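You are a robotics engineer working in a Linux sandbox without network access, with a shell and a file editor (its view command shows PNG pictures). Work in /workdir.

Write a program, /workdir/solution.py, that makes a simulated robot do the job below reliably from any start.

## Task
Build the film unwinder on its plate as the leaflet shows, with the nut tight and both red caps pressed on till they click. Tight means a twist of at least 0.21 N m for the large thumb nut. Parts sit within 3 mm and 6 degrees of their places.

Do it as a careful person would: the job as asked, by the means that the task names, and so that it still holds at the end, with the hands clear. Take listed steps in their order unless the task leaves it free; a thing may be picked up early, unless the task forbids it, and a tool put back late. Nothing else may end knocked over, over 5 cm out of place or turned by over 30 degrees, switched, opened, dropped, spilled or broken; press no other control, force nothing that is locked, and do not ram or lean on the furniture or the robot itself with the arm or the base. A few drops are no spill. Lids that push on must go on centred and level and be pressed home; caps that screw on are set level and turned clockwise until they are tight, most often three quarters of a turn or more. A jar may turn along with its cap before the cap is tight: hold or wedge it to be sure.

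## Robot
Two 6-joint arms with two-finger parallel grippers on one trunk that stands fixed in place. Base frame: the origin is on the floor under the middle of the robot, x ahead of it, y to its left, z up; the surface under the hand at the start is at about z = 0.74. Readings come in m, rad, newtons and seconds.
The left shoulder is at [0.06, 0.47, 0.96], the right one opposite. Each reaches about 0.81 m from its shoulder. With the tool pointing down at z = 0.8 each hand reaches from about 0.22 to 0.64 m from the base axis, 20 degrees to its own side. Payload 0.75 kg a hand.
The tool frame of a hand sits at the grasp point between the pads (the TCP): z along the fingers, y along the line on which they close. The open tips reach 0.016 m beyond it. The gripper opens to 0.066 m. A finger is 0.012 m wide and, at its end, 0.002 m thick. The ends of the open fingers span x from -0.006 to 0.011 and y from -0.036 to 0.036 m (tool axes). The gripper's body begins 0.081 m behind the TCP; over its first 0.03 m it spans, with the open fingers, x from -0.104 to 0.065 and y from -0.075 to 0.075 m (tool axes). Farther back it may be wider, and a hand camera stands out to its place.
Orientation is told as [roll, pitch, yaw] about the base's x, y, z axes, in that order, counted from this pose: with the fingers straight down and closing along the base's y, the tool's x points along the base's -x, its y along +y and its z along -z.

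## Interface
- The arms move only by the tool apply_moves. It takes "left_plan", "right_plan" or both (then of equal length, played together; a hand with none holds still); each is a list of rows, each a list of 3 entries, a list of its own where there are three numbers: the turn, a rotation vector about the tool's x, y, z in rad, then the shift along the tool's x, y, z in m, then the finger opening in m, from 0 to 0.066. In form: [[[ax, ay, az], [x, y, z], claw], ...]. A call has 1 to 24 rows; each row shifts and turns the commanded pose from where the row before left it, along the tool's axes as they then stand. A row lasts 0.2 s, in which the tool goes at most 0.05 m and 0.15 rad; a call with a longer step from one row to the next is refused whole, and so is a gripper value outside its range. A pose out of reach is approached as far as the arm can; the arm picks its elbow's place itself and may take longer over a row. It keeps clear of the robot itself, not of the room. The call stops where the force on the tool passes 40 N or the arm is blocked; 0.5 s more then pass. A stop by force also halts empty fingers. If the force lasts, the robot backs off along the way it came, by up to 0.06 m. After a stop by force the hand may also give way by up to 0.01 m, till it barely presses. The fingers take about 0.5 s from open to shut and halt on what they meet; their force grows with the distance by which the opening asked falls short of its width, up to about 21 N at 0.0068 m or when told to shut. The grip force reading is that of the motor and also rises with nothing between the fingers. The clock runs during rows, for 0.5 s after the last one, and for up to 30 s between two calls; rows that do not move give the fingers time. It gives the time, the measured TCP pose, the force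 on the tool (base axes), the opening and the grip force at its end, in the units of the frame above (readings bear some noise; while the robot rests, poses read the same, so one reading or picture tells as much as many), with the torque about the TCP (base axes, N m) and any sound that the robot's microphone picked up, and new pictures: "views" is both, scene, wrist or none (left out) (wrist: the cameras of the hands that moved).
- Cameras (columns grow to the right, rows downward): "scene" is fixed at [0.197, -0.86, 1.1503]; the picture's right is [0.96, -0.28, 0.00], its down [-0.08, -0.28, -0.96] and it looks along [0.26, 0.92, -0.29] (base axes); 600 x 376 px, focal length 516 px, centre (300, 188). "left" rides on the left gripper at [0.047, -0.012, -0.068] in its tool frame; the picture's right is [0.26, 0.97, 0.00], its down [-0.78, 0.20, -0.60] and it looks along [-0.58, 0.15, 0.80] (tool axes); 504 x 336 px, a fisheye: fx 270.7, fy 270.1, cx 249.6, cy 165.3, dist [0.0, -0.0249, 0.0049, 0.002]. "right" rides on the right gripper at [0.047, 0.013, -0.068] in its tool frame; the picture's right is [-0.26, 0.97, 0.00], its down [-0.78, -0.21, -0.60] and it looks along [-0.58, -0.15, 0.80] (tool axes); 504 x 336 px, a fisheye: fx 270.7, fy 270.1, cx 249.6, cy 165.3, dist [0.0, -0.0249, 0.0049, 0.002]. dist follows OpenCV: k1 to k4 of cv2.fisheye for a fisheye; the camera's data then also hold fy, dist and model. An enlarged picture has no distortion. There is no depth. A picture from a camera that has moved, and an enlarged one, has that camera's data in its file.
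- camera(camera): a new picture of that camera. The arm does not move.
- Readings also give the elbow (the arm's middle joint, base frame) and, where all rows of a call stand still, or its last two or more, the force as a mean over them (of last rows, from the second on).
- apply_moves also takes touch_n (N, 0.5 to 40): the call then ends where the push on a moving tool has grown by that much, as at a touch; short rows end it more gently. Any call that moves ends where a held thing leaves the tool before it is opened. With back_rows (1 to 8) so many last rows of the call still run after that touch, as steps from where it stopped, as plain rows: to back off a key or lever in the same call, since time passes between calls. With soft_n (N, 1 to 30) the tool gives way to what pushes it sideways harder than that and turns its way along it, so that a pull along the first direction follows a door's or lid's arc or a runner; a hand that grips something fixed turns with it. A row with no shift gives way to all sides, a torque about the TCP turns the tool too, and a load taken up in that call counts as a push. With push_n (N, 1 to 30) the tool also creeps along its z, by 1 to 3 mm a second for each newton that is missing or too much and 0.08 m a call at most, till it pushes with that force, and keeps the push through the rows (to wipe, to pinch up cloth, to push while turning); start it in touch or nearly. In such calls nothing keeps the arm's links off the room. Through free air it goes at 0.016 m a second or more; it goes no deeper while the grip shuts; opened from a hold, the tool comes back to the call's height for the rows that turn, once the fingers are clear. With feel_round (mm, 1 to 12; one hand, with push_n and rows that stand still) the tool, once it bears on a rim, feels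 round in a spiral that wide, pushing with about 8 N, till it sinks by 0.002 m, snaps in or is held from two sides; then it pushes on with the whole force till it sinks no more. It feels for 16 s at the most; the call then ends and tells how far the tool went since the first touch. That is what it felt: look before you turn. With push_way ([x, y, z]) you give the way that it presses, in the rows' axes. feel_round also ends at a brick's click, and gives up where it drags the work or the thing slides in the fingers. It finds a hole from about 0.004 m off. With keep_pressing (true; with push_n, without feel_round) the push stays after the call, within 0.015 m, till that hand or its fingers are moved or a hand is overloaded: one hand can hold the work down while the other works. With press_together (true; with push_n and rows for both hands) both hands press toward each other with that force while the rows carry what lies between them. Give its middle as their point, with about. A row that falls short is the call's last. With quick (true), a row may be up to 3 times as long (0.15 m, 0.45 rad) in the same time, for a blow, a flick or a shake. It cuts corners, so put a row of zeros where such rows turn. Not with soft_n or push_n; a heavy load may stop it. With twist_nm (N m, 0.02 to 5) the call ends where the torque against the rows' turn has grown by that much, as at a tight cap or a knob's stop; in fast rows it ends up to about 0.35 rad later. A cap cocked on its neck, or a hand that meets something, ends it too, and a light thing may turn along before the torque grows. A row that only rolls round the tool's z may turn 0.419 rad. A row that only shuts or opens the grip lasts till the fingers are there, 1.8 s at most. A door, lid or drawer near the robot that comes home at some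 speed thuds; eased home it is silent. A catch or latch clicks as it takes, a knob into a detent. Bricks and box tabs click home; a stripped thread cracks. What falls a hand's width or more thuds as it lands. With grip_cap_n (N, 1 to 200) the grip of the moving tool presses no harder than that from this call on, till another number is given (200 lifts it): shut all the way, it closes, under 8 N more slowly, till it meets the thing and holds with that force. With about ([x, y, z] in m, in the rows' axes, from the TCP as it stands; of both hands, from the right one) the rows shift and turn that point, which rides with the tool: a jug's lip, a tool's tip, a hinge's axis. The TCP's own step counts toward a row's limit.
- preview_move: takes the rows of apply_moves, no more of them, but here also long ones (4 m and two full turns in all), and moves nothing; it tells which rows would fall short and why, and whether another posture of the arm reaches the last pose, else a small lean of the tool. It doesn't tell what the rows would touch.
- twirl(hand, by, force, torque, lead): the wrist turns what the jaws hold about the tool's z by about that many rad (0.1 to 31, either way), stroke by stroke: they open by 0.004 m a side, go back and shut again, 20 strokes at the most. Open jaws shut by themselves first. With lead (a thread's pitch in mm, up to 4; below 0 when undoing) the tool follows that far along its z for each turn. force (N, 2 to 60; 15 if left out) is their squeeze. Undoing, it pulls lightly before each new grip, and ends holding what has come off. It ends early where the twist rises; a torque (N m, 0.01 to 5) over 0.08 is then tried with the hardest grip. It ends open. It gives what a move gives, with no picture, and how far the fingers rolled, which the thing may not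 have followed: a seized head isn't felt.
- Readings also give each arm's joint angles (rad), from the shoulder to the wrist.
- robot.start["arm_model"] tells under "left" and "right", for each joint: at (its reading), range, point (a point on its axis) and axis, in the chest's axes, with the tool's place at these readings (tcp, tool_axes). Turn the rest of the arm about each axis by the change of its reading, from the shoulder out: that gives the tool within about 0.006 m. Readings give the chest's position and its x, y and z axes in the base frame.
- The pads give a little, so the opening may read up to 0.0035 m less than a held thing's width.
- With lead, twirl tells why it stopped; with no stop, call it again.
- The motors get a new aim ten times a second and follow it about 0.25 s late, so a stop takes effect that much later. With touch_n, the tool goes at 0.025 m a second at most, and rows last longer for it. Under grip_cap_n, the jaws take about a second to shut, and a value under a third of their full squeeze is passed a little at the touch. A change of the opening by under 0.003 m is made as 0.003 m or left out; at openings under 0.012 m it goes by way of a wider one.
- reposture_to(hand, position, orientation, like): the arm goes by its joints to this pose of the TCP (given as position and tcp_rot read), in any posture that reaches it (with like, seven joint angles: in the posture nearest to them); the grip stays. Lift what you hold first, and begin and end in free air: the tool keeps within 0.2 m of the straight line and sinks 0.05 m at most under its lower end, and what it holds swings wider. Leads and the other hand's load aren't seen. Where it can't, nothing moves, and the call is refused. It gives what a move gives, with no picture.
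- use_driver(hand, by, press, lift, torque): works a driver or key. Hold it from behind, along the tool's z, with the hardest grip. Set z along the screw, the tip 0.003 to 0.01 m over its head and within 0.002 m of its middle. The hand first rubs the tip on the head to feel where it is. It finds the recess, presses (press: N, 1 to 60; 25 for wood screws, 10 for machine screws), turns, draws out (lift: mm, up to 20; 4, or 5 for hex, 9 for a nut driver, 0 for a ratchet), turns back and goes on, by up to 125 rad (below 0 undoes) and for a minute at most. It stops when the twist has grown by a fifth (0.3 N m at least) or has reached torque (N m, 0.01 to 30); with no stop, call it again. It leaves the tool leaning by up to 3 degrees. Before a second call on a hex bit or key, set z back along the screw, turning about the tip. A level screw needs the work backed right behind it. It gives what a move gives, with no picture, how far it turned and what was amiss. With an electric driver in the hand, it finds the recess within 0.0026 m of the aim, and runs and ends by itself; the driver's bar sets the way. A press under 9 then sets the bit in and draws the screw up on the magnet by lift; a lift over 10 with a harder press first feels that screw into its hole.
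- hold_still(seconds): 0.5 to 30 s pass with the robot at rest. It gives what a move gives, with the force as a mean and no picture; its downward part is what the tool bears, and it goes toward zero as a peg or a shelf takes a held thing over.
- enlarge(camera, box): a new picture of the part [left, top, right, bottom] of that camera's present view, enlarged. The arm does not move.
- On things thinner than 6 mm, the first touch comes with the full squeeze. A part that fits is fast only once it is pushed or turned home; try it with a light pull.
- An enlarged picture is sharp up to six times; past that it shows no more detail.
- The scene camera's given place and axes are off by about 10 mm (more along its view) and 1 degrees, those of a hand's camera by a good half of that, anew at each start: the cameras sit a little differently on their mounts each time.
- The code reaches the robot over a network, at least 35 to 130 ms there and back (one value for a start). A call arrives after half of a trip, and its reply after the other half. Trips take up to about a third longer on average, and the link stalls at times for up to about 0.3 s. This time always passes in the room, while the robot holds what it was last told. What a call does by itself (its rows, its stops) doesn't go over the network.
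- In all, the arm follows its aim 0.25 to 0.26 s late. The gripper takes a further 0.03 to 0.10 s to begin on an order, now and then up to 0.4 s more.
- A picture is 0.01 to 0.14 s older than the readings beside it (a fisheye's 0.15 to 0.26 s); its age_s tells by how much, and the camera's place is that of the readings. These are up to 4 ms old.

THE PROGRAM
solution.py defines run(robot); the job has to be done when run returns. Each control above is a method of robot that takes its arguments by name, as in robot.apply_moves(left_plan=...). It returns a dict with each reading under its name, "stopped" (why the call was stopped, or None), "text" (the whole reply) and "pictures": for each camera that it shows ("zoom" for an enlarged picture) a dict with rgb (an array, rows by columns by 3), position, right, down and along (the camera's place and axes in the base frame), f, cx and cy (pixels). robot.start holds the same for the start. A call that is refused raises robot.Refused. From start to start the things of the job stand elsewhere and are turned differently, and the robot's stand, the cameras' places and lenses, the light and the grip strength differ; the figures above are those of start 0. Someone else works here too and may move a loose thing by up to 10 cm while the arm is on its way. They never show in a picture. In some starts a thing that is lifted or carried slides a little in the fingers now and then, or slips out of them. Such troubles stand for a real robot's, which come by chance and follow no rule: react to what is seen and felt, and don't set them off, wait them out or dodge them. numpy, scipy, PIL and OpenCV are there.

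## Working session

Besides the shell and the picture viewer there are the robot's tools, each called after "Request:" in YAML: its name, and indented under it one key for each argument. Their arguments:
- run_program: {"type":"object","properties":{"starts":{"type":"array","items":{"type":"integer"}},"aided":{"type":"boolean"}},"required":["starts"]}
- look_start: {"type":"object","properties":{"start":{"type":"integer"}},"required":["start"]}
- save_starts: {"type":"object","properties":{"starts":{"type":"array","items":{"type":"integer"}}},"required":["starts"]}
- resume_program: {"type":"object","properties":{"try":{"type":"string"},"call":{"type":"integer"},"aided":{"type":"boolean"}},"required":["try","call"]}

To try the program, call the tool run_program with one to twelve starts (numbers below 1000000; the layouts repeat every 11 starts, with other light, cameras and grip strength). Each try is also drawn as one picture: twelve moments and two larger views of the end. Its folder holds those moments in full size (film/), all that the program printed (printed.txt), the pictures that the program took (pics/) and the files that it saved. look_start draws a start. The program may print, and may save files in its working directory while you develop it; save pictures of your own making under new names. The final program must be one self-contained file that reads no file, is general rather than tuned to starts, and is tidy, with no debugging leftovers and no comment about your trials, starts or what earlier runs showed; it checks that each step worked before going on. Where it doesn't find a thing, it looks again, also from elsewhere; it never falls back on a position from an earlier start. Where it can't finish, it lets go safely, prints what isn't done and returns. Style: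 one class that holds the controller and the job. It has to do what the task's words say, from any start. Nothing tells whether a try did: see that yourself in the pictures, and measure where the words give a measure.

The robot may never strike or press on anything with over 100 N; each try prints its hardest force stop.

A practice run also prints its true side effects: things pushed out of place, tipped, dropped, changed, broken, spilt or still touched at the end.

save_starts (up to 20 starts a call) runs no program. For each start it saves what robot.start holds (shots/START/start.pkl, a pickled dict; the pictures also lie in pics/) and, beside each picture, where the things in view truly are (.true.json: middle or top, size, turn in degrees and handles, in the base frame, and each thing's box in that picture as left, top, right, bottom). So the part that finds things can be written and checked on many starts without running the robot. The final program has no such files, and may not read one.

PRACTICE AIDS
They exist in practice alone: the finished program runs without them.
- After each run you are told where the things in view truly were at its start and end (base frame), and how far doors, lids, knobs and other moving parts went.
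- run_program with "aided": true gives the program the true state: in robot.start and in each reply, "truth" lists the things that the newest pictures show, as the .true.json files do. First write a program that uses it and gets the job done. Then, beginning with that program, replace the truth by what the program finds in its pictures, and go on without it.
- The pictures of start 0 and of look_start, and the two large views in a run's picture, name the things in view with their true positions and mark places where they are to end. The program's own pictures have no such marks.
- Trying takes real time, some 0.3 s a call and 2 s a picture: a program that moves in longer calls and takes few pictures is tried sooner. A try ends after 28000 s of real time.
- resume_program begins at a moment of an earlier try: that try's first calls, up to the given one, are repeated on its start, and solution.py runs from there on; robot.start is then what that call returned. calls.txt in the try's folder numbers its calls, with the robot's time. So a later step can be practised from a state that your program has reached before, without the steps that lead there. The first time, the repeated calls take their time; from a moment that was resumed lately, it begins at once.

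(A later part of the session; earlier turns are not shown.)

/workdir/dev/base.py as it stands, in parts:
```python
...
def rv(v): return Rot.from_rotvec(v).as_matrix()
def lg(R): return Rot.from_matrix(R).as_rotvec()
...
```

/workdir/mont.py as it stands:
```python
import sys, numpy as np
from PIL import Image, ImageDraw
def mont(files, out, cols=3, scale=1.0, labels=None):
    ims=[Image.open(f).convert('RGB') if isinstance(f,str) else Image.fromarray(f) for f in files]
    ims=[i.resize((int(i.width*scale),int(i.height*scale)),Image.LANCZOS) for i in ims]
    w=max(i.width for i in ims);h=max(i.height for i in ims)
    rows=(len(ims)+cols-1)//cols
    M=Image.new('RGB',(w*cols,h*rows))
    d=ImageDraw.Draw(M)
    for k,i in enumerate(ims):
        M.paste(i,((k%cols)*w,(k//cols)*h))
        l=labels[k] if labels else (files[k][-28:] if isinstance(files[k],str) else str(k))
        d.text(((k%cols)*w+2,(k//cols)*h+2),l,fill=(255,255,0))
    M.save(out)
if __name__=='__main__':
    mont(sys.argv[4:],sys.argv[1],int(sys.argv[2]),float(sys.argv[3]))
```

Request:
run_program:
  starts: [0,11]

```text
start 0: the program ran to its end; ended at 117 s after 122 calls; force stops 0; side effects: none; picture: runs/004_start0/film.png
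truly, at the start (base frame, m): brake washer middle [0.625, -0.157, 0.744], turned 161.0 degrees; roll hub middle [0.28, -0.224, 0.756], turned -105.0 degrees; guard film roll middle [0.322, 0.089, 0.755], turned -88.0 degrees; clamp disc middle [0.248, -0.064, 0.747], turned -46.0 degrees; black guide roller middle [0.474, -0.236, 0.762], turned -136.0 degrees; white guide roller middle [0.625, -0.223, 0.762], turned -103.0 degrees; large thumb nut middle [0.367, -0.096, 0.747], turned 87.0 degrees; red end cap middle [0.524, -0.284, 0.747], turned -118.0 degrees; red end cap middle [0.606, -0.048, 0.747], turned -147.0 degrees; yellow lead middle [0.326, 0.179, 0.743]; yellow plug middle [0.451, 0.157, 0.746], turned 90.0 degrees; yellow plug middle [0.451, 0.201, 0.746], turned 90.0 degrees; blue lead middle [0.326, 0.267, 0.743]; red tape gun middle [0.409, -0.421, 0.769], turned 10.0 degrees; blue plug middle [0.451, 0.245, 0.746], turned 90.0 degrees; blue plug middle [0.451, 0.289, 0.746], turned 90.0 degrees
truly, at the end (base frame, m): brake washer middle [0.625, -0.157, 0.744], turned 161.0 degrees; roll hub middle [0.28, -0.224, 0.756], turned -105.0 degrees; guard film roll middle [0.322, 0.089, 0.755], turned -88.0 degrees; clamp disc middle [0.248, -0.064, 0.747], turned -46.0 degrees; black guide roller middle [0.474, -0.236, 0.762], turned -136.0 degrees; white guide roller middle [0.625, -0.223, 0.762], turned -103.0 degrees; large thumb nut middle [0.367, -0.096, 0.747], turned 87.0 degrees; red end cap middle [0.524, -0.284, 0.747], turned -118.0 degrees; red end cap middle [0.606, -0.048, 0.747], turned -147.0 degrees; red tape gun middle [0.409, -0.421, 0.769], turned 10.0 degrees; yellow lead middle [0.326, 0.179, 0.743]; yellow plug middle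 [0.451, 0.157, 0.746], turned 90.0 degrees; yellow plug middle [0.451, 0.201, 0.746], turned 90.0 degrees; brown carton left bottom flap middle [0.28, -0.585, 0.748], turned to 0.0 degrees (shut 90.0, open 0.0); brown carton left wall middle [0.355, -0.585, 0.748], turned to 2.0 degrees (shut 90.0, open 0.0); brown carton front bottom flap middle [0.276, -0.615, 0.742], turned to 0.0 degrees (shut 90.0, open 0.0)
truly, parts that move: brown carton left bottom flap turns from 90 (shut) to 0 (open) degrees: 0 at the start, 0 to 0 on the way, 0 at the end; brown carton left wall turns from 90 (shut) to 0 (open) degrees: 2 at the start, 2 to 2 on the way, 2 at the end; brown carton front bottom flap turns from 90 (shut) to 0 (open) degrees: 0 at the start, 0 to 0 on the way, 0 at the end
.472 -0.137  0.89 ] 0.01 0.42 (array([ 1. , -0.5,  1. ]), array([ 0.31, -0.41, -0.25])) [0.675, 0.674, 0.0, 1.122, 0.007, 1.325, -0.436]
left 0 [0.385 0.007 0.951] 0.04 0 (array([ -1.9,   7.8, -20.8]), array([2.15, 1.11, 0.71])) [0.955, 0.815, 0.0, 0.733, -0.005, 1.6, 0.007]
left 0 [0.385 0.007 0.951] 0.04 0 (array([-2.4,  2.6,  3.4]), array([-0.31, -0.29,  0.14])) [0.96, 0.787, 0.0, 0.705, -0.003, 1.607, 0.003]
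left 1 [ 0.373 -0.072  0.937] 0.39 0.53 (array([ -0.7,  12.2, -24.3]), array([ 2.91,  1.5 , -0.89])) [1.115, 0.852, 0.0, 0.757, -0.244, 1.286, 0.7]
left 1 [ 0.373 -0.072  0.937] 0.39 0.53 (array([-1.2,  7.6,  4.5]), array([ 0.23,  0.24, -1.03])) [1.119, 0.817, 0.0, 0.738, -0.244, 1.292, 0.7]
left 2 [ 0.404 -0.019  0.88 ] 0.12 0 (array([ -2.1,  10.9, -16.8]), array([ 1.85,  1.49, -0.57])) [0.949, 0.909, 0.0, 0.78, 0.005, 1.372, -0.021]
left 2 [ 0.404 -0.019  0.88 ] 0.12 0 (array([-2.8,  8.4,  5.6]), array([ 0.06,  0.04, -1.07])) [0.953, 0.86, 0.0, 0.799, 0.002, 1.361, -0.026]
left 3 [ 0.382 -0.041  0.964] 0.29 0.31 (array([  1. ,   9.4, -16.7]), array([ 1.84,  1.3 , -0.53])) [1.031, 0.766, 0.0, 0.787, -0.103, 1.356, 0.38]
left 3 [ 0.382 -0.041  0.964] 0.29 0.31 (array([-0.9,  8.8,  3.9]), array([ 0.25,  0.14, -1.2 ])) [1.037, 0.728, 0.0, 0.794, -0.105, 1.354, 0.372]
left 4 [ 0.403 -0.018  0.898] 0.13 0 (array([ -2.6,  11.3, -17.8]), array([ 1.79,  1.52, -0.69])) [0.949, 0.885, 0.0, 0.77, 0.007, 1.403, -0.024]
left 4 [ 0.403 -0.018  0.898] 0.13 0 (array([-4. , 10. ,  2.4]), array([ 0.16,  0.25, -1.2 ])) [0.953, 0.834, 0.0, 0.801, 0.005, 1.386, -0.028]
left 5 [ 0.367 -0.043  0.975] 0.29 0.43 (array([ -0.8,   9.7, -19.5]), array([ 2.17,  1.35, -0.81])) [1.072, 0.752, 0.0, 0.782, -0.141, 1.405, 0.531]
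left 5 [ 0.367 -0.043  0.975] 0.29 0.43 (array([-3.2,  9.5,  1.8]), array([ 0.14,  0.23, -1.19])) [1.075, 0.707, 0.0, 0.801, -0.141, 1.391, 0.531]
left 6 [ 0.394 -0.005  0.919] 0.07 0 (array([-2.2,  6.3,  3.1]), array([ 0.13,  0.3 , -0.91])) [0.953, 0.831, 0.0, 0.731, 0.005, 1.518, -0.021]
left 7 [ 0.417 -0.015  0.949] 0.4 -0.11 (array([ -2.9,   5.8, -16.8]), array([ 1.57,  1.27, -1.03])) [0.911, 0.648, 0.0, 1.073, 0.077, 1.059, -0.199]
left 8 [0.384 0.009 0.933] 0.01 0 (array([-1.3,  9.2,  4.9]), array([-0.14,  0.11, -1.01])) [0.949, 0.775, 0.0, 0.778, 0.003, 1.578, -0.026]
left 9 [ 0.345 -0.052  0.976] 0.41 0.46 (array([ -1.4,   7.9, -16.2]), array([ 1.7 ,  0.99, -0.68])) [1.147, 0.646, 0.0, 0.986, -0.253, 1.216, 0.682]
-50 is not a number from 0 to 504

start 11: the program crashed; ended at 0 s after 4 calls; force stops 0; side effects: none; picture: runs/004_start11/film.png
truly, at the start (base frame, m): brake washer middle [0.625, -0.157, 0.744], turned 161.0 degrees; roll hub middle [0.28, -0.224, 0.756], turned -105.0 degrees; guard film roll middle [0.322, 0.089, 0.755], turned -88.0 degrees; clamp disc middle [0.248, -0.064, 0.747], turned -46.0 degrees; black guide roller middle [0.474, -0.236, 0.762], turned -136.0 degrees; white guide roller middle [0.625, -0.224, 0.762], turned -103.0 degrees; large thumb nut middle [0.367, -0.096, 0.747], turned 87.0 degrees; red end cap middle [0.524, -0.284, 0.747], turned -118.0 degrees; red end cap middle [0.606, -0.048, 0.747], turned -148.0 degrees; yellow lead middle [0.326, 0.179, 0.743]; yellow plug middle [0.451, 0.157, 0.746], turned 90.0 degrees; yellow plug middle [0.451, 0.201, 0.746], turned 90.0 degrees; blue lead middle [0.326, 0.267, 0.743]; blue plug middle [0.451, 0.245, 0.746], turned 90.0 degrees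; red tape gun middle [0.409, -0.421, 0.769], turned 10.0 degrees; blue plug middle [0.451, 0.289, 0.746], turned 90.0 degrees
truly, at the end (base frame, m): brake washer middle [0.625, -0.157, 0.744], turned 161.0 degrees; roll hub middle [0.28, -0.224, 0.756], turned -105.0 degrees; guard film roll middle [0.322, 0.089, 0.755], turned -88.0 degrees; clamp disc middle [0.248, -0.064, 0.747], turned -46.0 degrees; black guide roller middle [0.474, -0.236, 0.762], turned -136.0 degrees; white guide roller middle [0.625, -0.224, 0.762], turned -103.0 degrees; large thumb nut middle [0.367, -0.096, 0.747], turned 87.0 degrees; red end cap middle [0.524, -0.284, 0.747], turned -118.0 degrees; red end cap middle [0.606, -0.048, 0.747], turned -148.0 degrees; yellow lead middle [0.326, 0.179, 0.743]; yellow plug middle [0.451, 0.157, 0.746], turned 90.0 degrees; yellow plug middle [0.451, 0.201, 0.746], turned 90.0 degrees; blue lead middle [0.326, 0.267, 0.743]; blue plug middle [0.451, 0.245, 0.746], turned 90.0 degrees; red tape gun middle [0.409, -0.421, 0.769], turned 10.0 degrees; blue plug middle [0.451, 0.289, 0.746], turned 90.0 degrees
Traceback (most recent call last):
  File "solution.py", line 58, in run
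    x.go(o,[.28,SH[o][1]*.7,1.03],toolR(0))
    ~~~~^^^^^^^^^^^^^^^^^^^^^^^^^^^^^^^^^^^
  File "solution.py", line 32, in go
    r=s.upd(s.robot.apply_moves(**{h+'_plan':rows[:24]},**kw)); rows=rows[24:]
            ~~~~~~~~~~~~~~~~~~~^^^^^^^^^^^^^^^^^^^^^^^^^^^^^^
Refused: 0.0661 is not a number from 0 to 0.066
```

```bash
cd /workdir; ls runs; python3 mont.py v/a.png 7 0.5 runs/004_start0/pics/*zoom.png
```

```text
002_start0
003_start0
004_start0
004_start11
```

View /workdir/v/a.png

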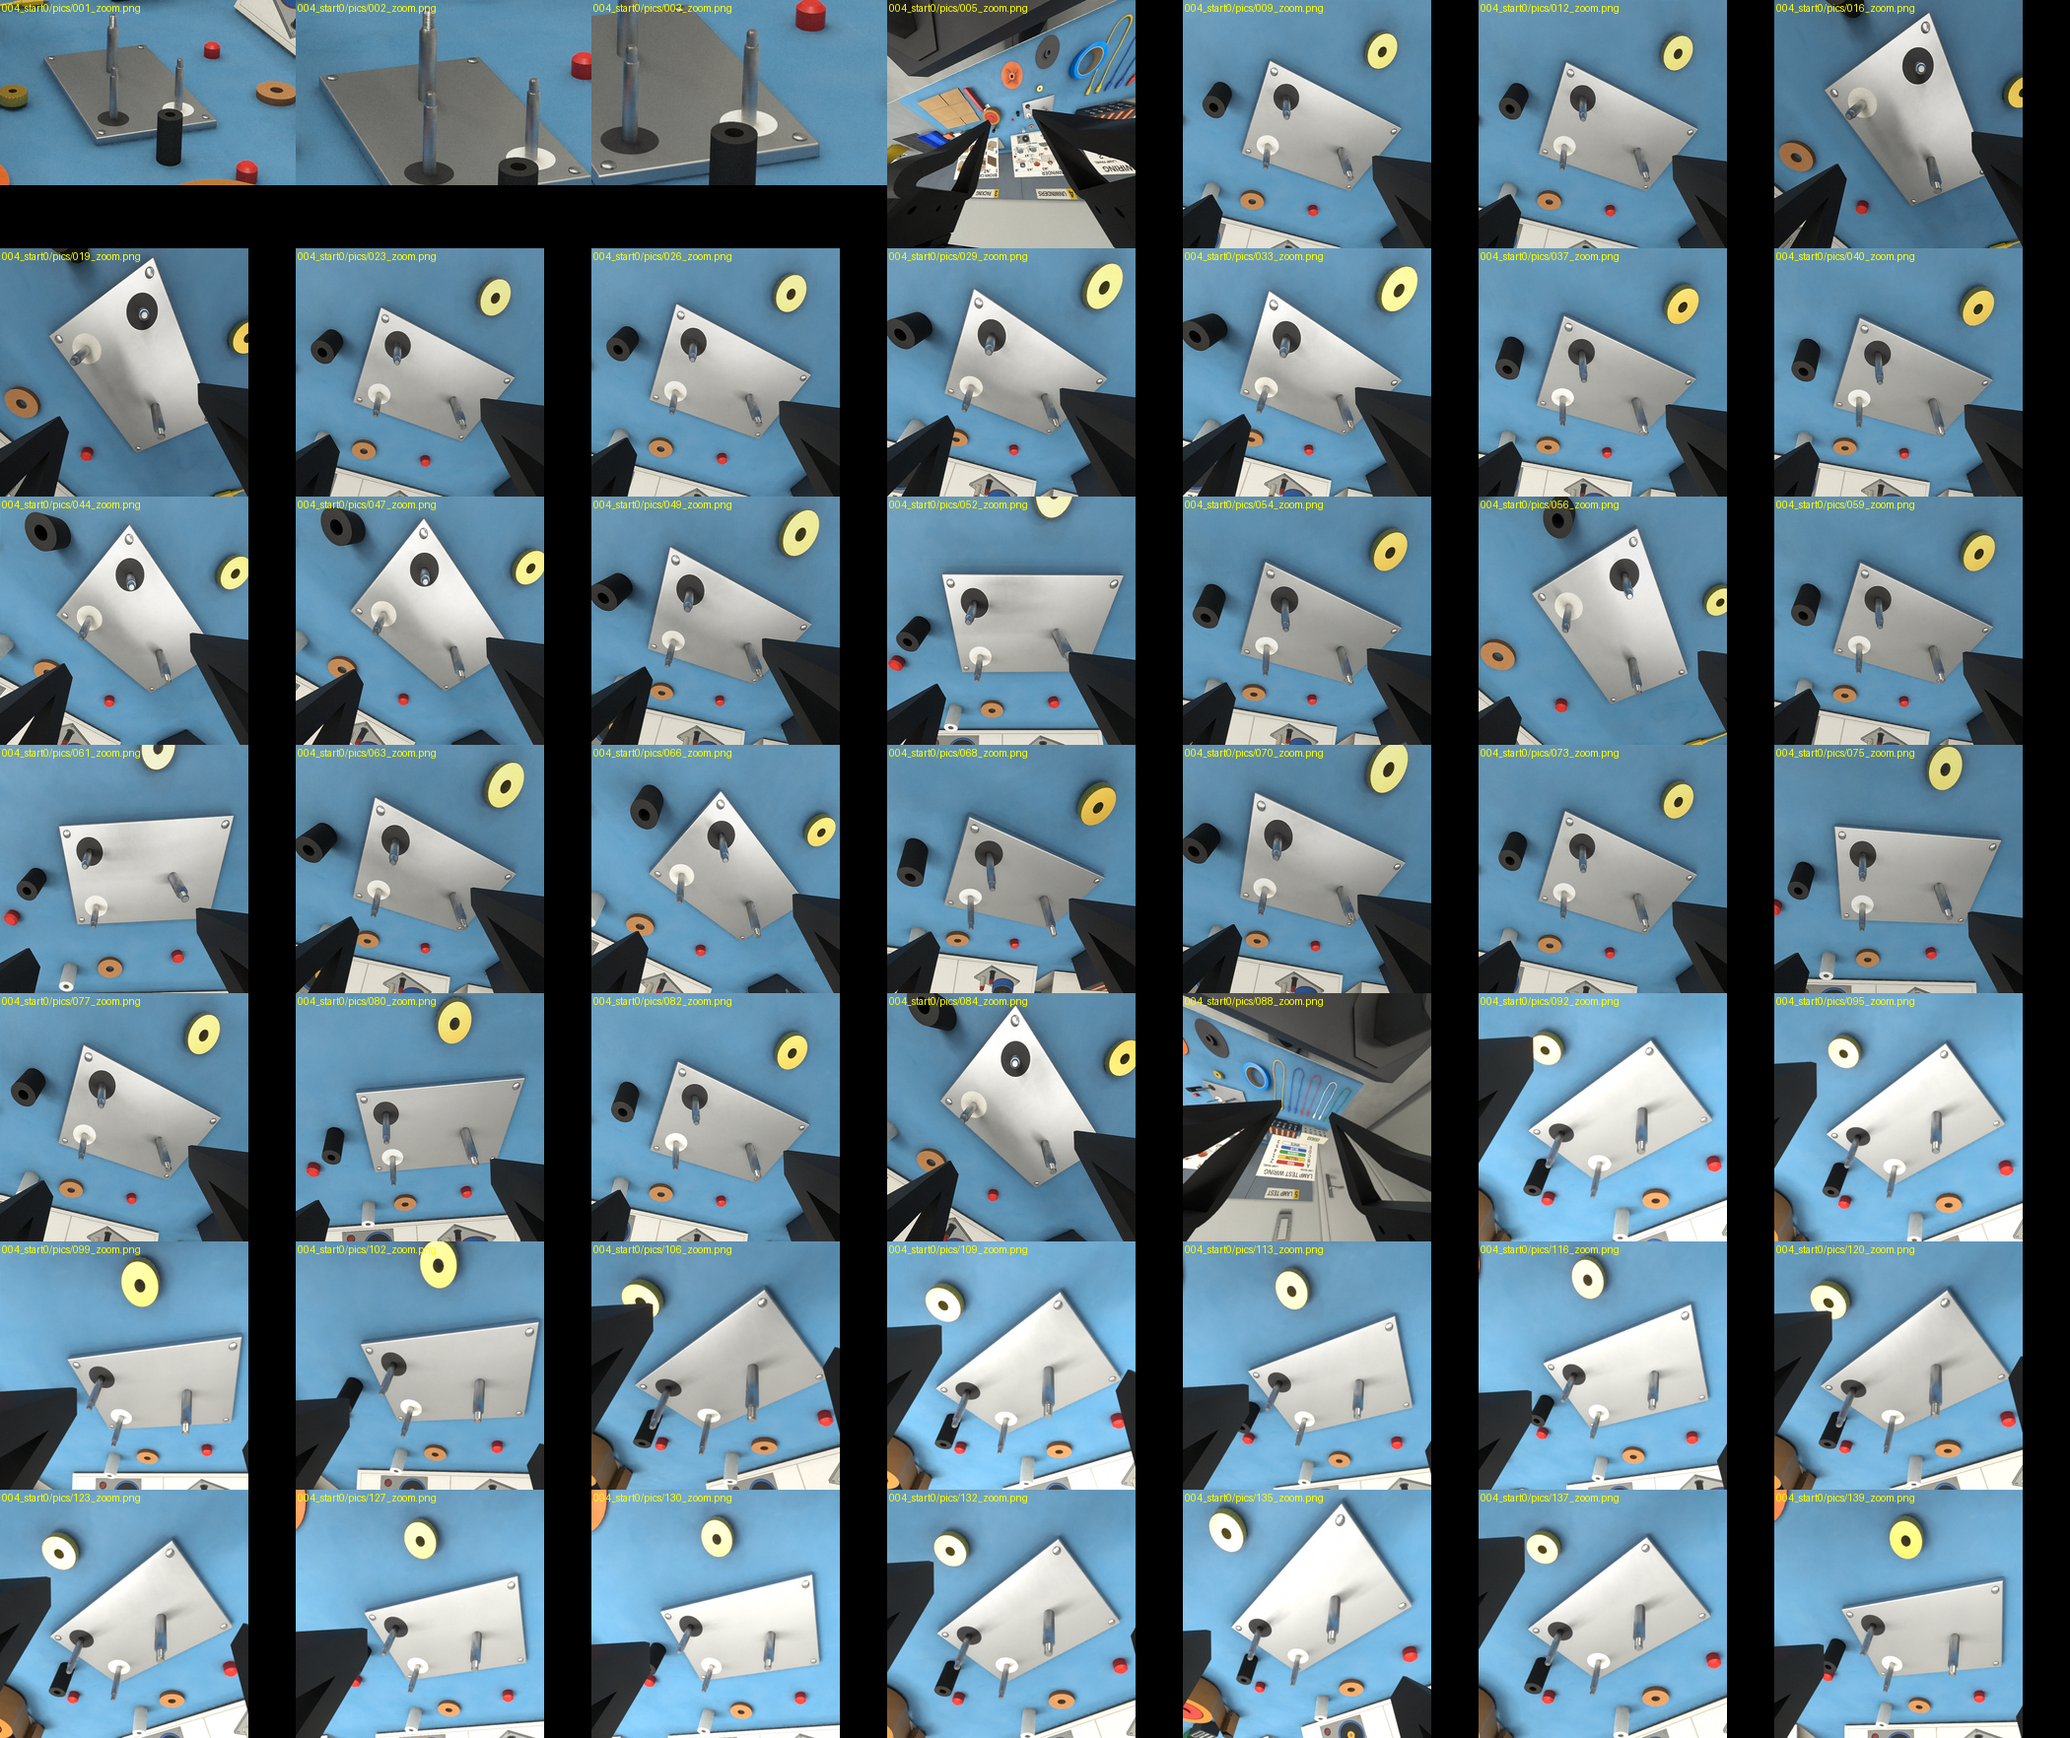

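```bash
cd /workdir && python3 - <<'EOF'
from PIL import Image
import numpy as np
from mont import mont
d='runs/004_start0/pics/'
a=np.array(Image.open(d+'002_zoom.png')); b=np.array(Image.open(d+'003_zoom.png')); c=np.array(Image.open(d+'080_zoom.png')); e=np.array(Image.open(d+'127_zoom.png'))
import cv2
z=lambda im,s: cv2.resize(im,None,fx=s,fy=s,interpolation=cv2.INTER_CUBIC)
mont([z(a[20:220,200:340],3.5),z(b[40:320,250:390],2.5),z(c[170:450,100:240],2.5),z(e[270:450,290:416],3.8)],'v/a.png',4)
EOF
```

```text
(no output)
```

View /workdir/v/a.png

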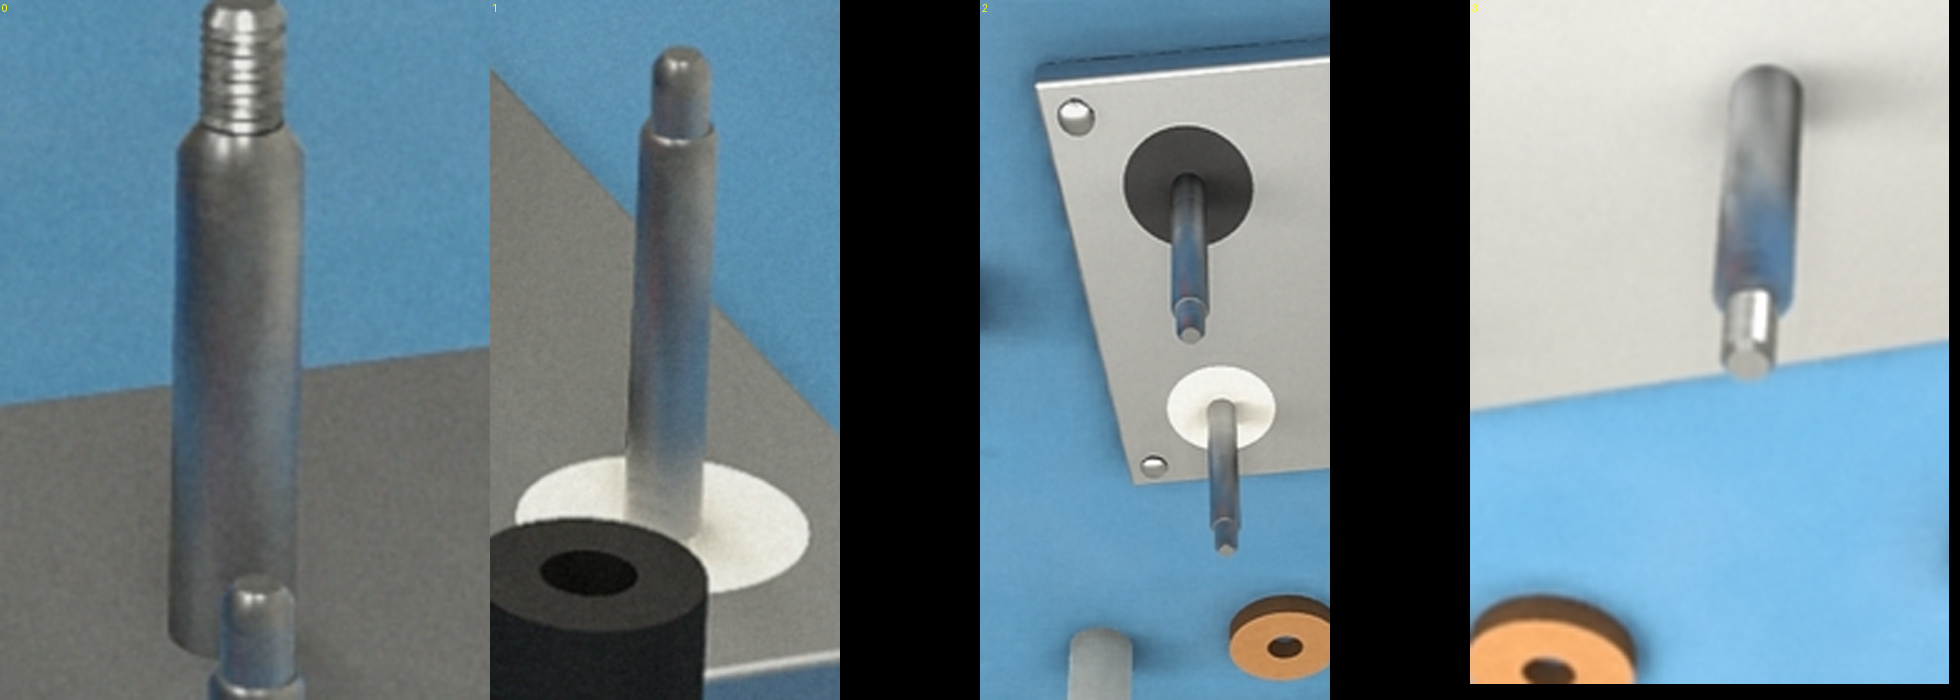

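```bash
cd /workdir && cat > dev/fit0.py <<'EOF'
import sys; sys.path.insert(0,'/workdir'); sys.path.insert(0,'/workdir/dev')
from base import *
import cv2
from scipy.optimize import least_squares
L=pickle.load(open('runs/004_start0/log.pkl','rb'))
d=L[0]['pic']
def ray(d,u,v): return np.array(d['along'])+np.array(d['right'])*(u-d['cx'])/d['f']+np.array(d['down'])*(v-d['cy'])/d['f']
def hit(d,u,v,z): r=ray(d,u,v);p=np.array(d['position']);return p+r*(z-p[2])/r[2]
pts=dict(c0=(88,113),c1=(298,90),c2=(440,243),c3=(197,281),sp=(228,146),bl=(230,241),wh=(361,221))
P={k:hit(d,*v,.746) for k,v in pts.items()}
C=np.mean([P['c%d'%i] for i in range(4)],0); ey=(P['c0']+P['c1']-P['c2']-P['c3']); ey/=np.linalg.norm(ey); ex=np.array([ey[1],-ey[0],0])
print(C,np.degrees(np.arctan2(ex[1],ex[0])))
for k in P: print(k,((P[k]-C)@ex*1e3).round(1),((P[k]-C)@ey*1e3).round(1))
def height(foot,u,v):
    r=ray(d,u,v);p=np.array(d['position']);t=np.linalg.norm((foot-p)[:2])/np.linalg.norm(r[:2]);return p[2]+t*r[2]-.746
print(height(P['sp'],228,30),height(P['sp'],228,55),height(P['bl'],231,137),height(P['wh'],365,119))
for n,u,v,z in[('nut',26,184,.754),('roller',345,232,.784),('washer',562,183,.748)]: print(n,hit(d,u,v,z))
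EOF
python3 dev/fit0.py
```

```text
[ 0.4711001  -0.12579203  0.746     ] 0.7283076729422902
c0 -58.5 89.8
c1 58.5 84.6
c2 58.2 -87.6
c3 -58.2 -86.8
sp -0.9 32.1
bl -32.5 -58.3
wh 32.1 -58.5
0.06344135420639019 0.04999316476723337 0.05207977046967738 0.052029266625021386
nut [ 0.35906721 -0.12011517  0.754     ]
roller [ 0.46500149 -0.25419582  0.784     ]
washer [ 0.61054072 -0.17954911  0.748     ]
```

```bash
cd /workdir && cat > dev/edge0.py <<'EOF'
import sys; sys.path.insert(0,'/workdir'); sys.path.insert(0,'/workdir/dev')
from base import *
import cv2
from scipy.optimize import least_squares
class Cam:
    def __init__(s,pic):
        s.rgb=pic['rgb']; s.f,s.cx,s.cy=pic['f'],pic['cx'],pic['cy']
        s.p=np.array(pic['position'],float); M=np.array([pic['right'],pic['down'],pic['along']]).T
        s.R=Rot.from_matrix(M).as_matrix()
        s.img=cv2.GaussianBlur(s.rgb.astype(np.float32),(0,0),.7)
    def proj(s,X,p=None,R=None):
        q=(X-(s.p if p is None else p))@(s.R if R is None else R)
        return q[:,:2]/q[:,2:]*s.f+[s.cx,s.cy]
def prof(img,u,n,L):
    t=np.arange(-L,L+1)
    m=(u[:,None,:]+n[:,None,:]*t[None,:,None]-.5).astype(np.float32)
    return cv2.remap(img,m[...,0],m[...,1],cv2.INTER_LINEAR,borderMode=cv2.BORDER_REPLICATE)
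def circle(c,r,N=40):
    a=np.arange(N)*2*np.pi/N; o=np.c_[np.cos(a),np.sin(a),0*a]
    return np.array(c)+r*o,np.c_[-o[:,1],o[:,0],0*a],o
def seg(a,b,o,N=20):
    a,b=np.array(a,float),np.array(b,float); t=(np.arange(N)[:,None]+.5)/N
    return a+(b-a)*t,np.tile((b-a)/np.linalg.norm(b-a),(N,1)),np.tile(np.array(o,float),(N,1))
def sides(c,r,z0,z1,cam,N=8):
    d=(cam-np.array([c[0],c[1],0]))[:2]; D=np.linalg.norm(d); a=np.arctan2(d[1],d[0]); b=np.arccos(min(r/D,1)); out=[]
    for s in(-1,1):
        o=np.array([np.cos(a+s*b),np.sin(a+s*b),0]); q=np.array([c[0],c[1],0])+r*o
        out.append(seg(q+[0,0,z0],q+[0,0,z1],o,N))
    return [np.concatenate(k) for k in zip(*out)]
def normals(cam,X,T,O):
    u=cam.proj(X); t=cam.proj(X+1e-4*T)-u; t/=np.linalg.norm(t,axis=1)[:,None]
    n=np.c_[t[:,1],-t[:,0]]; n*=np.sign(((cam.proj(X+1e-4*O)-u)*n).sum(1))[:,None]
    return u,n
def blue(c): return (c[...,2]-c[...,0])/(c.sum(-1)/3+20)
def search(cam,X,T,O,kind,L):
    u,n=normals(cam,X,T,O); P=prof(cam.img,u,n,L+3)
    g=np.linalg.norm(P[:,2:]-P[:,:-2],axis=2)[:,2:-2]; I,Ou=P[:,:-6],P[:,6:]
    lum=lambda c:c.mean(-1)
    if kind=='plate': ok=(blue(I)<.2)&(lum(I)>60)&(blue(Ou)>.35)&(lum(Ou)>35)
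    elif kind=='dark': ok=(lum(I)<lum(Ou)*.75)&(np.abs(blue(Ou))<.2)&(np.abs(blue(I))<.2)
    elif kind=='light': ok=(lum(I)>lum(Ou)*1.03)&(np.abs(blue(Ou))<.2)&(lum(Ou)>lum(I)*.6)
    elif kind=='post': ok=(lum(I)<lum(Ou)*.85)&(np.abs(blue(Ou))<.2)
    elif kind=='top': ok=(blue(I)<-.05)&(lum(I)>100)&(blue(Ou)>blue(I)-.5)&((lum(I)>lum(Ou)*1.3)|(blue(Ou)>.3))
    else: ok=g>0
    s=g*ok*np.exp(-.5*(np.arange(-L,L+1)/(L*.9))**2); k=s.argmax(1); i=np.arange(len(k))
    good=(s[i,k]>5)&(k>0)&(k<2*L)&(u.min(1)>3)&(u[:,0]<cam.rgb.shape[1]-3)&(u[:,1]<cam.rgb.shape[0]-3)
    k=np.clip(k,1,2*L-1); a,b,c=g[i,k-1],g[i,k],g[i,k+1]; good&=(b>=a)&(b>=c)
    off=k-L+np.clip(.5*(a-c)/np.minimum(a-2*b+c,-1e-6),-.5,.5)
    return u+n*off[:,None],n,good
G0=dict(a=.06,b=.09,sx=0,sy=.033,bx=-.033,by=-.06,wx=.033,wy=-.06,rd=.015,rs=.006,rp=.004,nx=-.104,ny=.008,ax=.145,ay=-.05,nz=.008,az=.002,nr=.015,ar=.02)
def model(g,c,full=True):
    a,b=g['a'],g['b']
    M=[('plate',seg([-a,-b,0],[a,-b,0],[0,-1,0])),('plate',seg([-a,b,0],[a,b,0],[0,1,0])),('plate',seg([a,-b,0],[a,b,0],[1,0,0],30)),('plate',seg([-a,-b,0],[-a,b,0],[-1,0,0],30))]
    if full:
        M+=[('dark',circle([g['bx'],g['by'],0],g['rd'])),('light',circle([g['wx'],g['wy'],0],g['rd'])),
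        ('post',sides([g['sx'],g['sy']],g['rs'],.003,.047,c,14)),('post',sides([g['bx'],g['by']],g['rp'],.003,.042,c)),('post',sides([g['wx'],g['wy']],g['rp'],.003,.042,c))]
    if full>1: M+=[('top',circle([g['nx'],g['ny'],g['nz']],g['nr'])),('top',circle([g['ax'],g['ay'],g['az']],g['ar']))]
    return M
def measure(cam,g,L,full):
    M=model(g,cam.p,full); r=[search(cam,*m,k,L) for k,m in M]
    return [np.concatenate(k) for k in zip(*r)]
def pts(g,c,full): return np.concatenate([m[0] for k,m in model(g,c,full)])
def track(cam,g,Ls,full):
    for L in Ls:
        v,n,ok=measure(cam,g,L,full); X=pts(g,cam.p,full)[ok]; v,n=v[ok],n[ok]
        f=lambda x:np.r_[((cam.proj(X,cam.p+x[:3],rv(x[3:])@cam.R)-v)*n).sum(1),x[:3]/.01*L/8,x[3:]/.05*L/8]
        s=least_squares(f,np.zeros(6),loss='cauchy',f_scale=max(L/8,.4),x_scale=.01); cam.p=cam.p+s.x[:3]; cam.R=rv(s.x[3:])@cam.R
    return ok.sum(),np.median(np.abs(s.fun[:-6]))
def draw(cam,g,full=2):
    im=cv2.resize(cam.rgb,None,fx=2,fy=2)
    for u in cam.proj(pts(g,cam.p,full)): cv2.circle(im,tuple(np.int32(u*2*16-8)),20,(255,0,0),-1,cv2.LINE_AA,4)
    return im
EOF
cat > dev/fit1.py <<'EOF'
from edge0 import *
from mont import mont
L=[l for l in pickle.load(open('runs/004_start0/log.pkl','rb')) if l['tag']=='cal']
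C=np.array([.481,-.104,.746]); g=dict(G0)
cams=[]
for l in L:
    c=Cam(l['pic']); c.p=c.p-C; p0,R0_=c.p.copy(),c.R.copy()
    track(c,g,[70,50,30,15,8],0); q=track(c,g,[8,5,3],1); cams.append(c)
    print(l['cam'],q[0],q[1].round(2),((c.p-p0)*1e3).round(1),np.degrees(lg(c.R@R0_.T)).round(2))
pickle.dump([(c.p,c.R) for c in cams],open('dev/cams.pkl','wb'))
mont([draw(cams[i],g) for i in (0,2,25,30)],'v/a.png',2,.7)
EOF
cd /workdir && PYTHONPATH=dev python3 dev/fit1.py
```

```text
Traceback (most recent call last):
  File "/workdir/dev/fit1.py", line 1, in <module>
    from edge0 import *
  File "/workdir/dev/edge0.py", line 3, in <module>
    import cv2
ModuleNotFoundError: No module named 'cv2'
```

View /workdir/v/a.png

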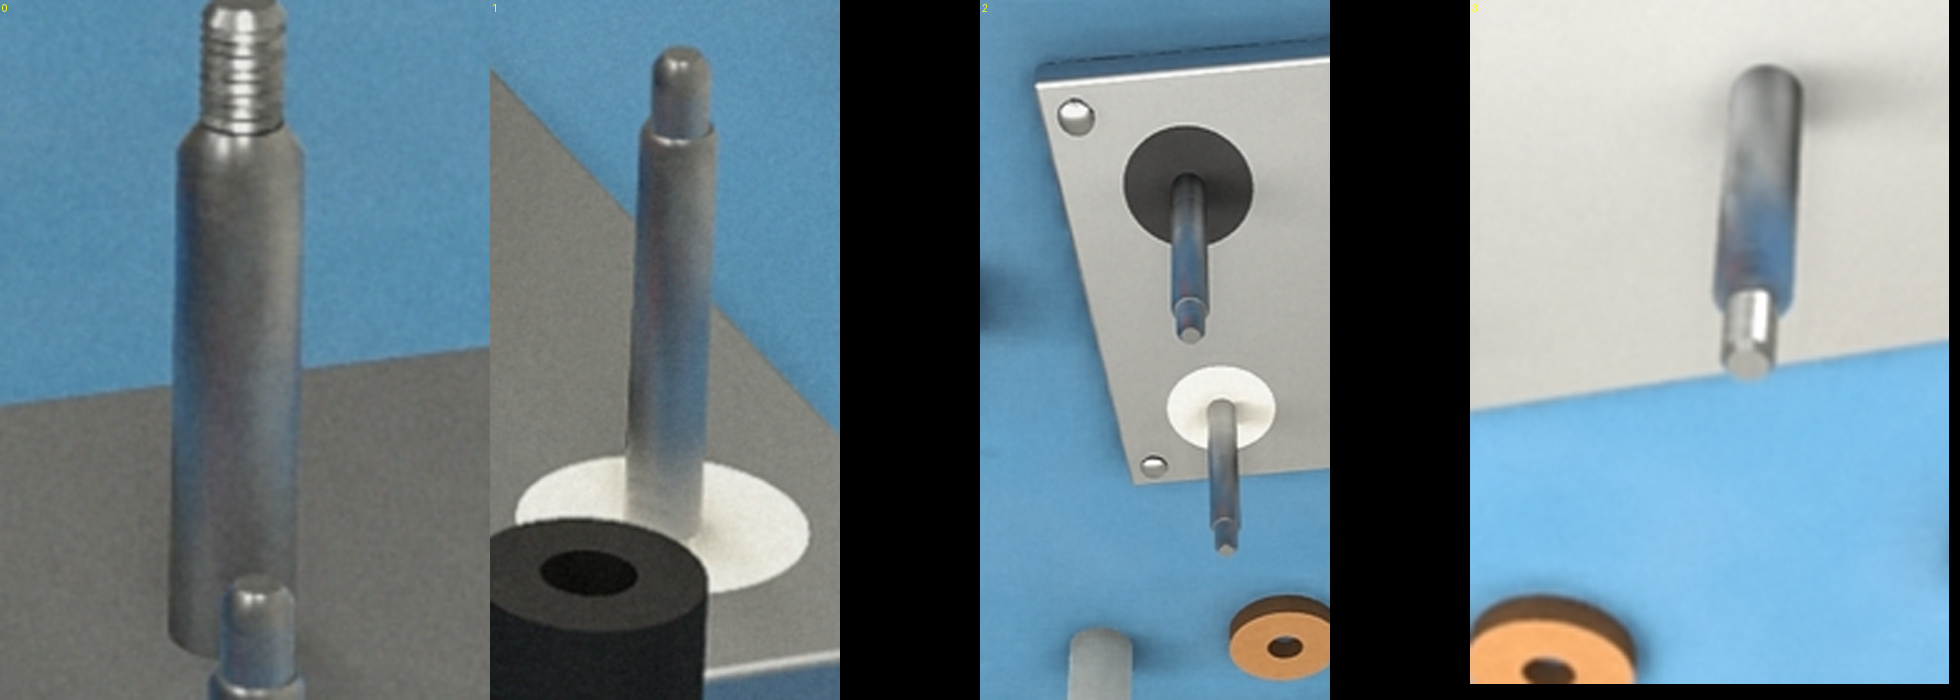

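```bash
cd /workdir && python3 dev/fit1.py
```

```text
right 177 0.24 [ -7.1   7.  -15.8] [-0.85 -2.15 -0.65]
right 174 0.27 [ -6.7   8.3 -15.4] [-1.08 -2.07 -0.72]
right 171 0.18 [-2.5 11.4 -8.4] [-2.61 -0.77 -1.37]
right 166 0.15 [-2.3 11.9 -8.3] [-2.7  -0.74 -1.4 ]
right 171 0.23 [ -7.8   7.8 -14.4] [-1.14 -2.27 -0.71]
right 174 0.26 [ -8.2   7.7 -15. ] [-1.09 -2.33 -0.69]
right 154 0.19 [ 2.   6.4 -6.7] [-0.87  0.33 -0.53]
right 154 0.17 [ 2.   6.6 -6.6] [-0.93  0.37 -0.53]
right 175 0.25 [ -1.5   8.6 -13.9] [-0.85 -1.21 -0.57]
right 173 0.25 [ -1.4   9.2 -13.3] [-1.01 -1.12 -0.63]
right 178 0.25 [-0.7 11.9 -7.8] [-2.47 -0.24 -1.36]
right 182 0.42 [ 8.6  3.2 -4.4] [-0.18  2.24 -0.64]
right 163 0.17 [ 2.3  6.6 -6.3] [-0.9   0.4  -0.53]
right 163 0.34 [ -2.9  11.  -13.6] [-2.1  -1.75 -0.78]
right 170 0.2 [ -0.9   7.6 -13.5] [-0.7  -1.2  -0.49]
right 190 0.22 [-4.3 14.9 -4.7] [-2.66 -0.5  -1.24]
right 179 0.25 [ -1.8   9.1 -13.2] [-1.05 -1.19 -0.69]
right 165 0.39 [ -8.4  12.5 -16.1] [-2.28 -2.51 -0.88]
right 164 0.15 [ 2.1  6.9 -7.3] [-0.84  0.28 -0.51]
right 157 0.2 [-0.3 13.7 -4.4] [-2.54  0.13 -0.65]
right 167 0.2 [  0.8   9.1 -12.6] [-0.72 -0.8  -0.46]
right 169 0.24 [ -3.7   7.6 -13.6] [-0.98 -1.87 -0.54]
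right 175 0.26 [ -4.2   8.  -15.6] [-0.86 -1.7  -0.63]
right 179 0.27 [ -3.5   7.1 -17.7] [-0.85 -2.07 -0.68]
right 167 0.29 [ -5.5   8.  -14.2] [-1.08 -1.97 -0.65]
right 172 0.22 [  0.9   8.1 -17.5] [-0.87 -1.75 -0.85]
right 176 0.27 [ -3.4   7.9 -15.3] [-0.81 -1.56 -0.58]
right 171 0.34 [ 7.5  5.  -4.5] [-0.68  1.99 -0.73]
left 180 0.33 [ -4.5 -13.4 -27.4] [-0.04 -2.16  2.56]
left 186 0.32 [ -6.2 -14.4 -28.1] [-0.09 -2.39  2.49]
left 164 0.43 [  6.4 -12.8 -27.2] [-0.29 -1.46  2.43]
left 166 0.33 [  4.2 -13.3 -29.2] [-0.46 -1.86  2.27]
left 165 0.24 [  0.7 -11.2 -23.8] [-0.54 -1.46  2.41]
left 180 0.24 [  0.3 -11.6 -24.2] [-0.69 -1.57  2.3 ]
left 188 0.35 [  0.1 -15.6 -26.7] [-0.19 -1.89  2.54]
left 182 0.33 [ -1.  -16.  -26.9] [-0.19 -1.91  2.43]
left 174 0.38 [ -1.4 -14.2 -23.9] [-0.02 -1.68  2.85]
left 185 0.24 [ -0.8 -11.7 -24.3] [-0.65 -1.65  2.28]
left 169 0.34 [  1.4 -14.4 -28.4] [-0.17 -1.72  2.45]
left 164 0.31 [  0.3 -14.9 -28.6] [-0.26 -1.79  2.37]
left 191 0.39 [ -3.8 -14.2 -25.9] [-0.03 -2.05  2.63]
left 184 0.41 [ -2.4 -15.7 -20. ] [-0.74 -1.77  2.4 ]
left 181 0.34 [ -4.7 -15.5 -25.4] [ 0.3  -1.95  2.68]
left 167 0.27 [  5.2 -14.7 -28.3] [-0.47 -1.32  2.31]
```

```bash
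cd /workdir && cat > dev/fit2.py <<'EOF'
from edge0 import *
from mont import mont
from scipy.sparse import lil_matrix
L=[l for l in pickle.load(open('runs/004_start0/log.pkl','rb')) if l['tag']=='cal']
cams=[Cam(l['pic']) for l in L]
for c,(p,R) in zip(cams,pickle.load(open('dev/cams.pkl','rb'))): c.p,c.R=p,R
g=dict(G0); g.update(nx=-.114,ny=.008,ax=.144,ay=-.053)
keys=[k for k in g if k!='a']; ex=np.zeros(3)
for Ls in (12,6,4,3,3):
    ms=[measure(c,g,Ls,2) for c in cams]
    n=len(keys)+3
    def res(x,i):
        gg=dict(g); gg.update({k:g[k]+x[j] for j,k in enumerate(keys)}); c=cams[i]; y=x[n:]; v,nn,ok=ms[i]
        u=c.proj(pts(gg,c.p,2),c.p+y[:3],rv(y[3:])@c.R); e=ex+x[n-3:n]*[1,100,100]
        u=(u-[c.cx,c.cy])*(1+e[0]*0)+[c.cx,c.cy]+e[1:]*0
        return ((u-v)*nn).sum(1)[ok]
    for it in range(4):
        N=n+6*len(cams); H=np.eye(N)*1e2; b=np.zeros(N); rs=[]
        for i in range(len(cams)):
            r=res(np.zeros(n+6),i); J=np.array([(res(np.eye(n+6)[j]*1e-6,i)-r)/1e-6 for j in range(n+6)]).T
            w=1/(1+(r/max(.3,Ls/10))**2); idx=np.r_[:n,n+6*i:n+6*i+6]
            H[np.ix_(idx,idx)]+=J.T@(J*w[:,None]); b[idx]-=J.T@(w*r); rs.append(r)
        x=np.linalg.solve(H,b)
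        for j,k in enumerate(keys): g[k]+=x[j]
        ex=ex+x[n-3:n]*[1,100,100]
        for i,c in enumerate(cams): y=x[n+6*i:n+6*i+6]; c.p=c.p+y[:3]; c.R=rv(y[3:])@c.R
    print(np.median(np.abs(np.concatenate(rs))).round(3),{k:round(float(v)*1e3,2) for k,v in g.items()},ex)
pickle.dump([(c.p,c.R) for c in cams],open('dev/cams2.pkl','wb'))
mont([draw(cams[i],g) for i in (2,25,30)],'v/a.png',3,.65)
EOF
python3 dev/fit2.py
```

```text
0.143 {'a': 60.0, 'b': 92.59, 'sx': 0.47, 'sy': 35.45, 'bx': -33.06, 'by': -62.99, 'wx': 33.85, 'wy': -62.94, 'rd': 15.18, 'rs': 6.01, 'rp': 4.0, 'nx': -114.78, 'ny': 8.72, 'ax': 147.33, 'ay': -52.54, 'nz': 6.99, 'az': -0.81, 'nr': 14.42, 'ar': 20.07} [0. 0. 0.]
0.098 {'a': 60.0, 'b': 92.52, 'sx': 0.42, 'sy': 35.5, 'bx': -33.07, 'by': -62.92, 'wx': 33.86, 'wy': -62.89, 'rd': 15.19, 'rs': 6.01, 'rp': 4.0, 'nx': -114.77, 'ny': 8.72, 'ax': 147.33, 'ay': -52.57, 'nz': 6.93, 'az': -0.7, 'nr': 14.48, 'ar': 20.24} [0. 0. 0.]
0.089 {'a': 60.0, 'b': 92.49, 'sx': 0.41, 'sy': 35.51, 'bx': -33.08, 'by': -62.88, 'wx': 33.87, 'wy': -62.86, 'rd': 15.2, 'rs': 6.01, 'rp': 4.0, 'nx': -114.76, 'ny': 8.72, 'ax': 147.34, 'ay': -52.56, 'nz': 6.95, 'az': -0.69, 'nr': 14.48, 'ar': 20.25} [0. 0. 0.]
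0.084 {'a': 60.0, 'b': 92.47, 'sx': 0.4, 'sy': 35.51, 'bx': -33.08, 'by': -62.86, 'wx': 33.88, 'wy': -62.84, 'rd': 15.2, 'rs': 6.01, 'rp': 4.01, 'nx': -114.75, 'ny': 8.71, 'ax': 147.33, 'ay': -52.55, 'nz': 6.97, 'az': -0.67, 'nr': 14.48, 'ar': 20.26} [0. 0. 0.]
0.084 {'a': 60.0, 'b': 92.46, 'sx': 0.39, 'sy': 35.51, 'bx': -33.09, 'by': -62.85, 'wx': 33.88, 'wy': -62.83, 'rd': 15.2, 'rs': 6.01, 'rp': 4.01, 'nx': -114.74, 'ny': 8.71, 'ax': 147.33, 'ay': -52.55, 'nz': 6.98, 'az': -0.66, 'nr': 14.47, 'ar': 20.26} [0. 0. 0.]
```

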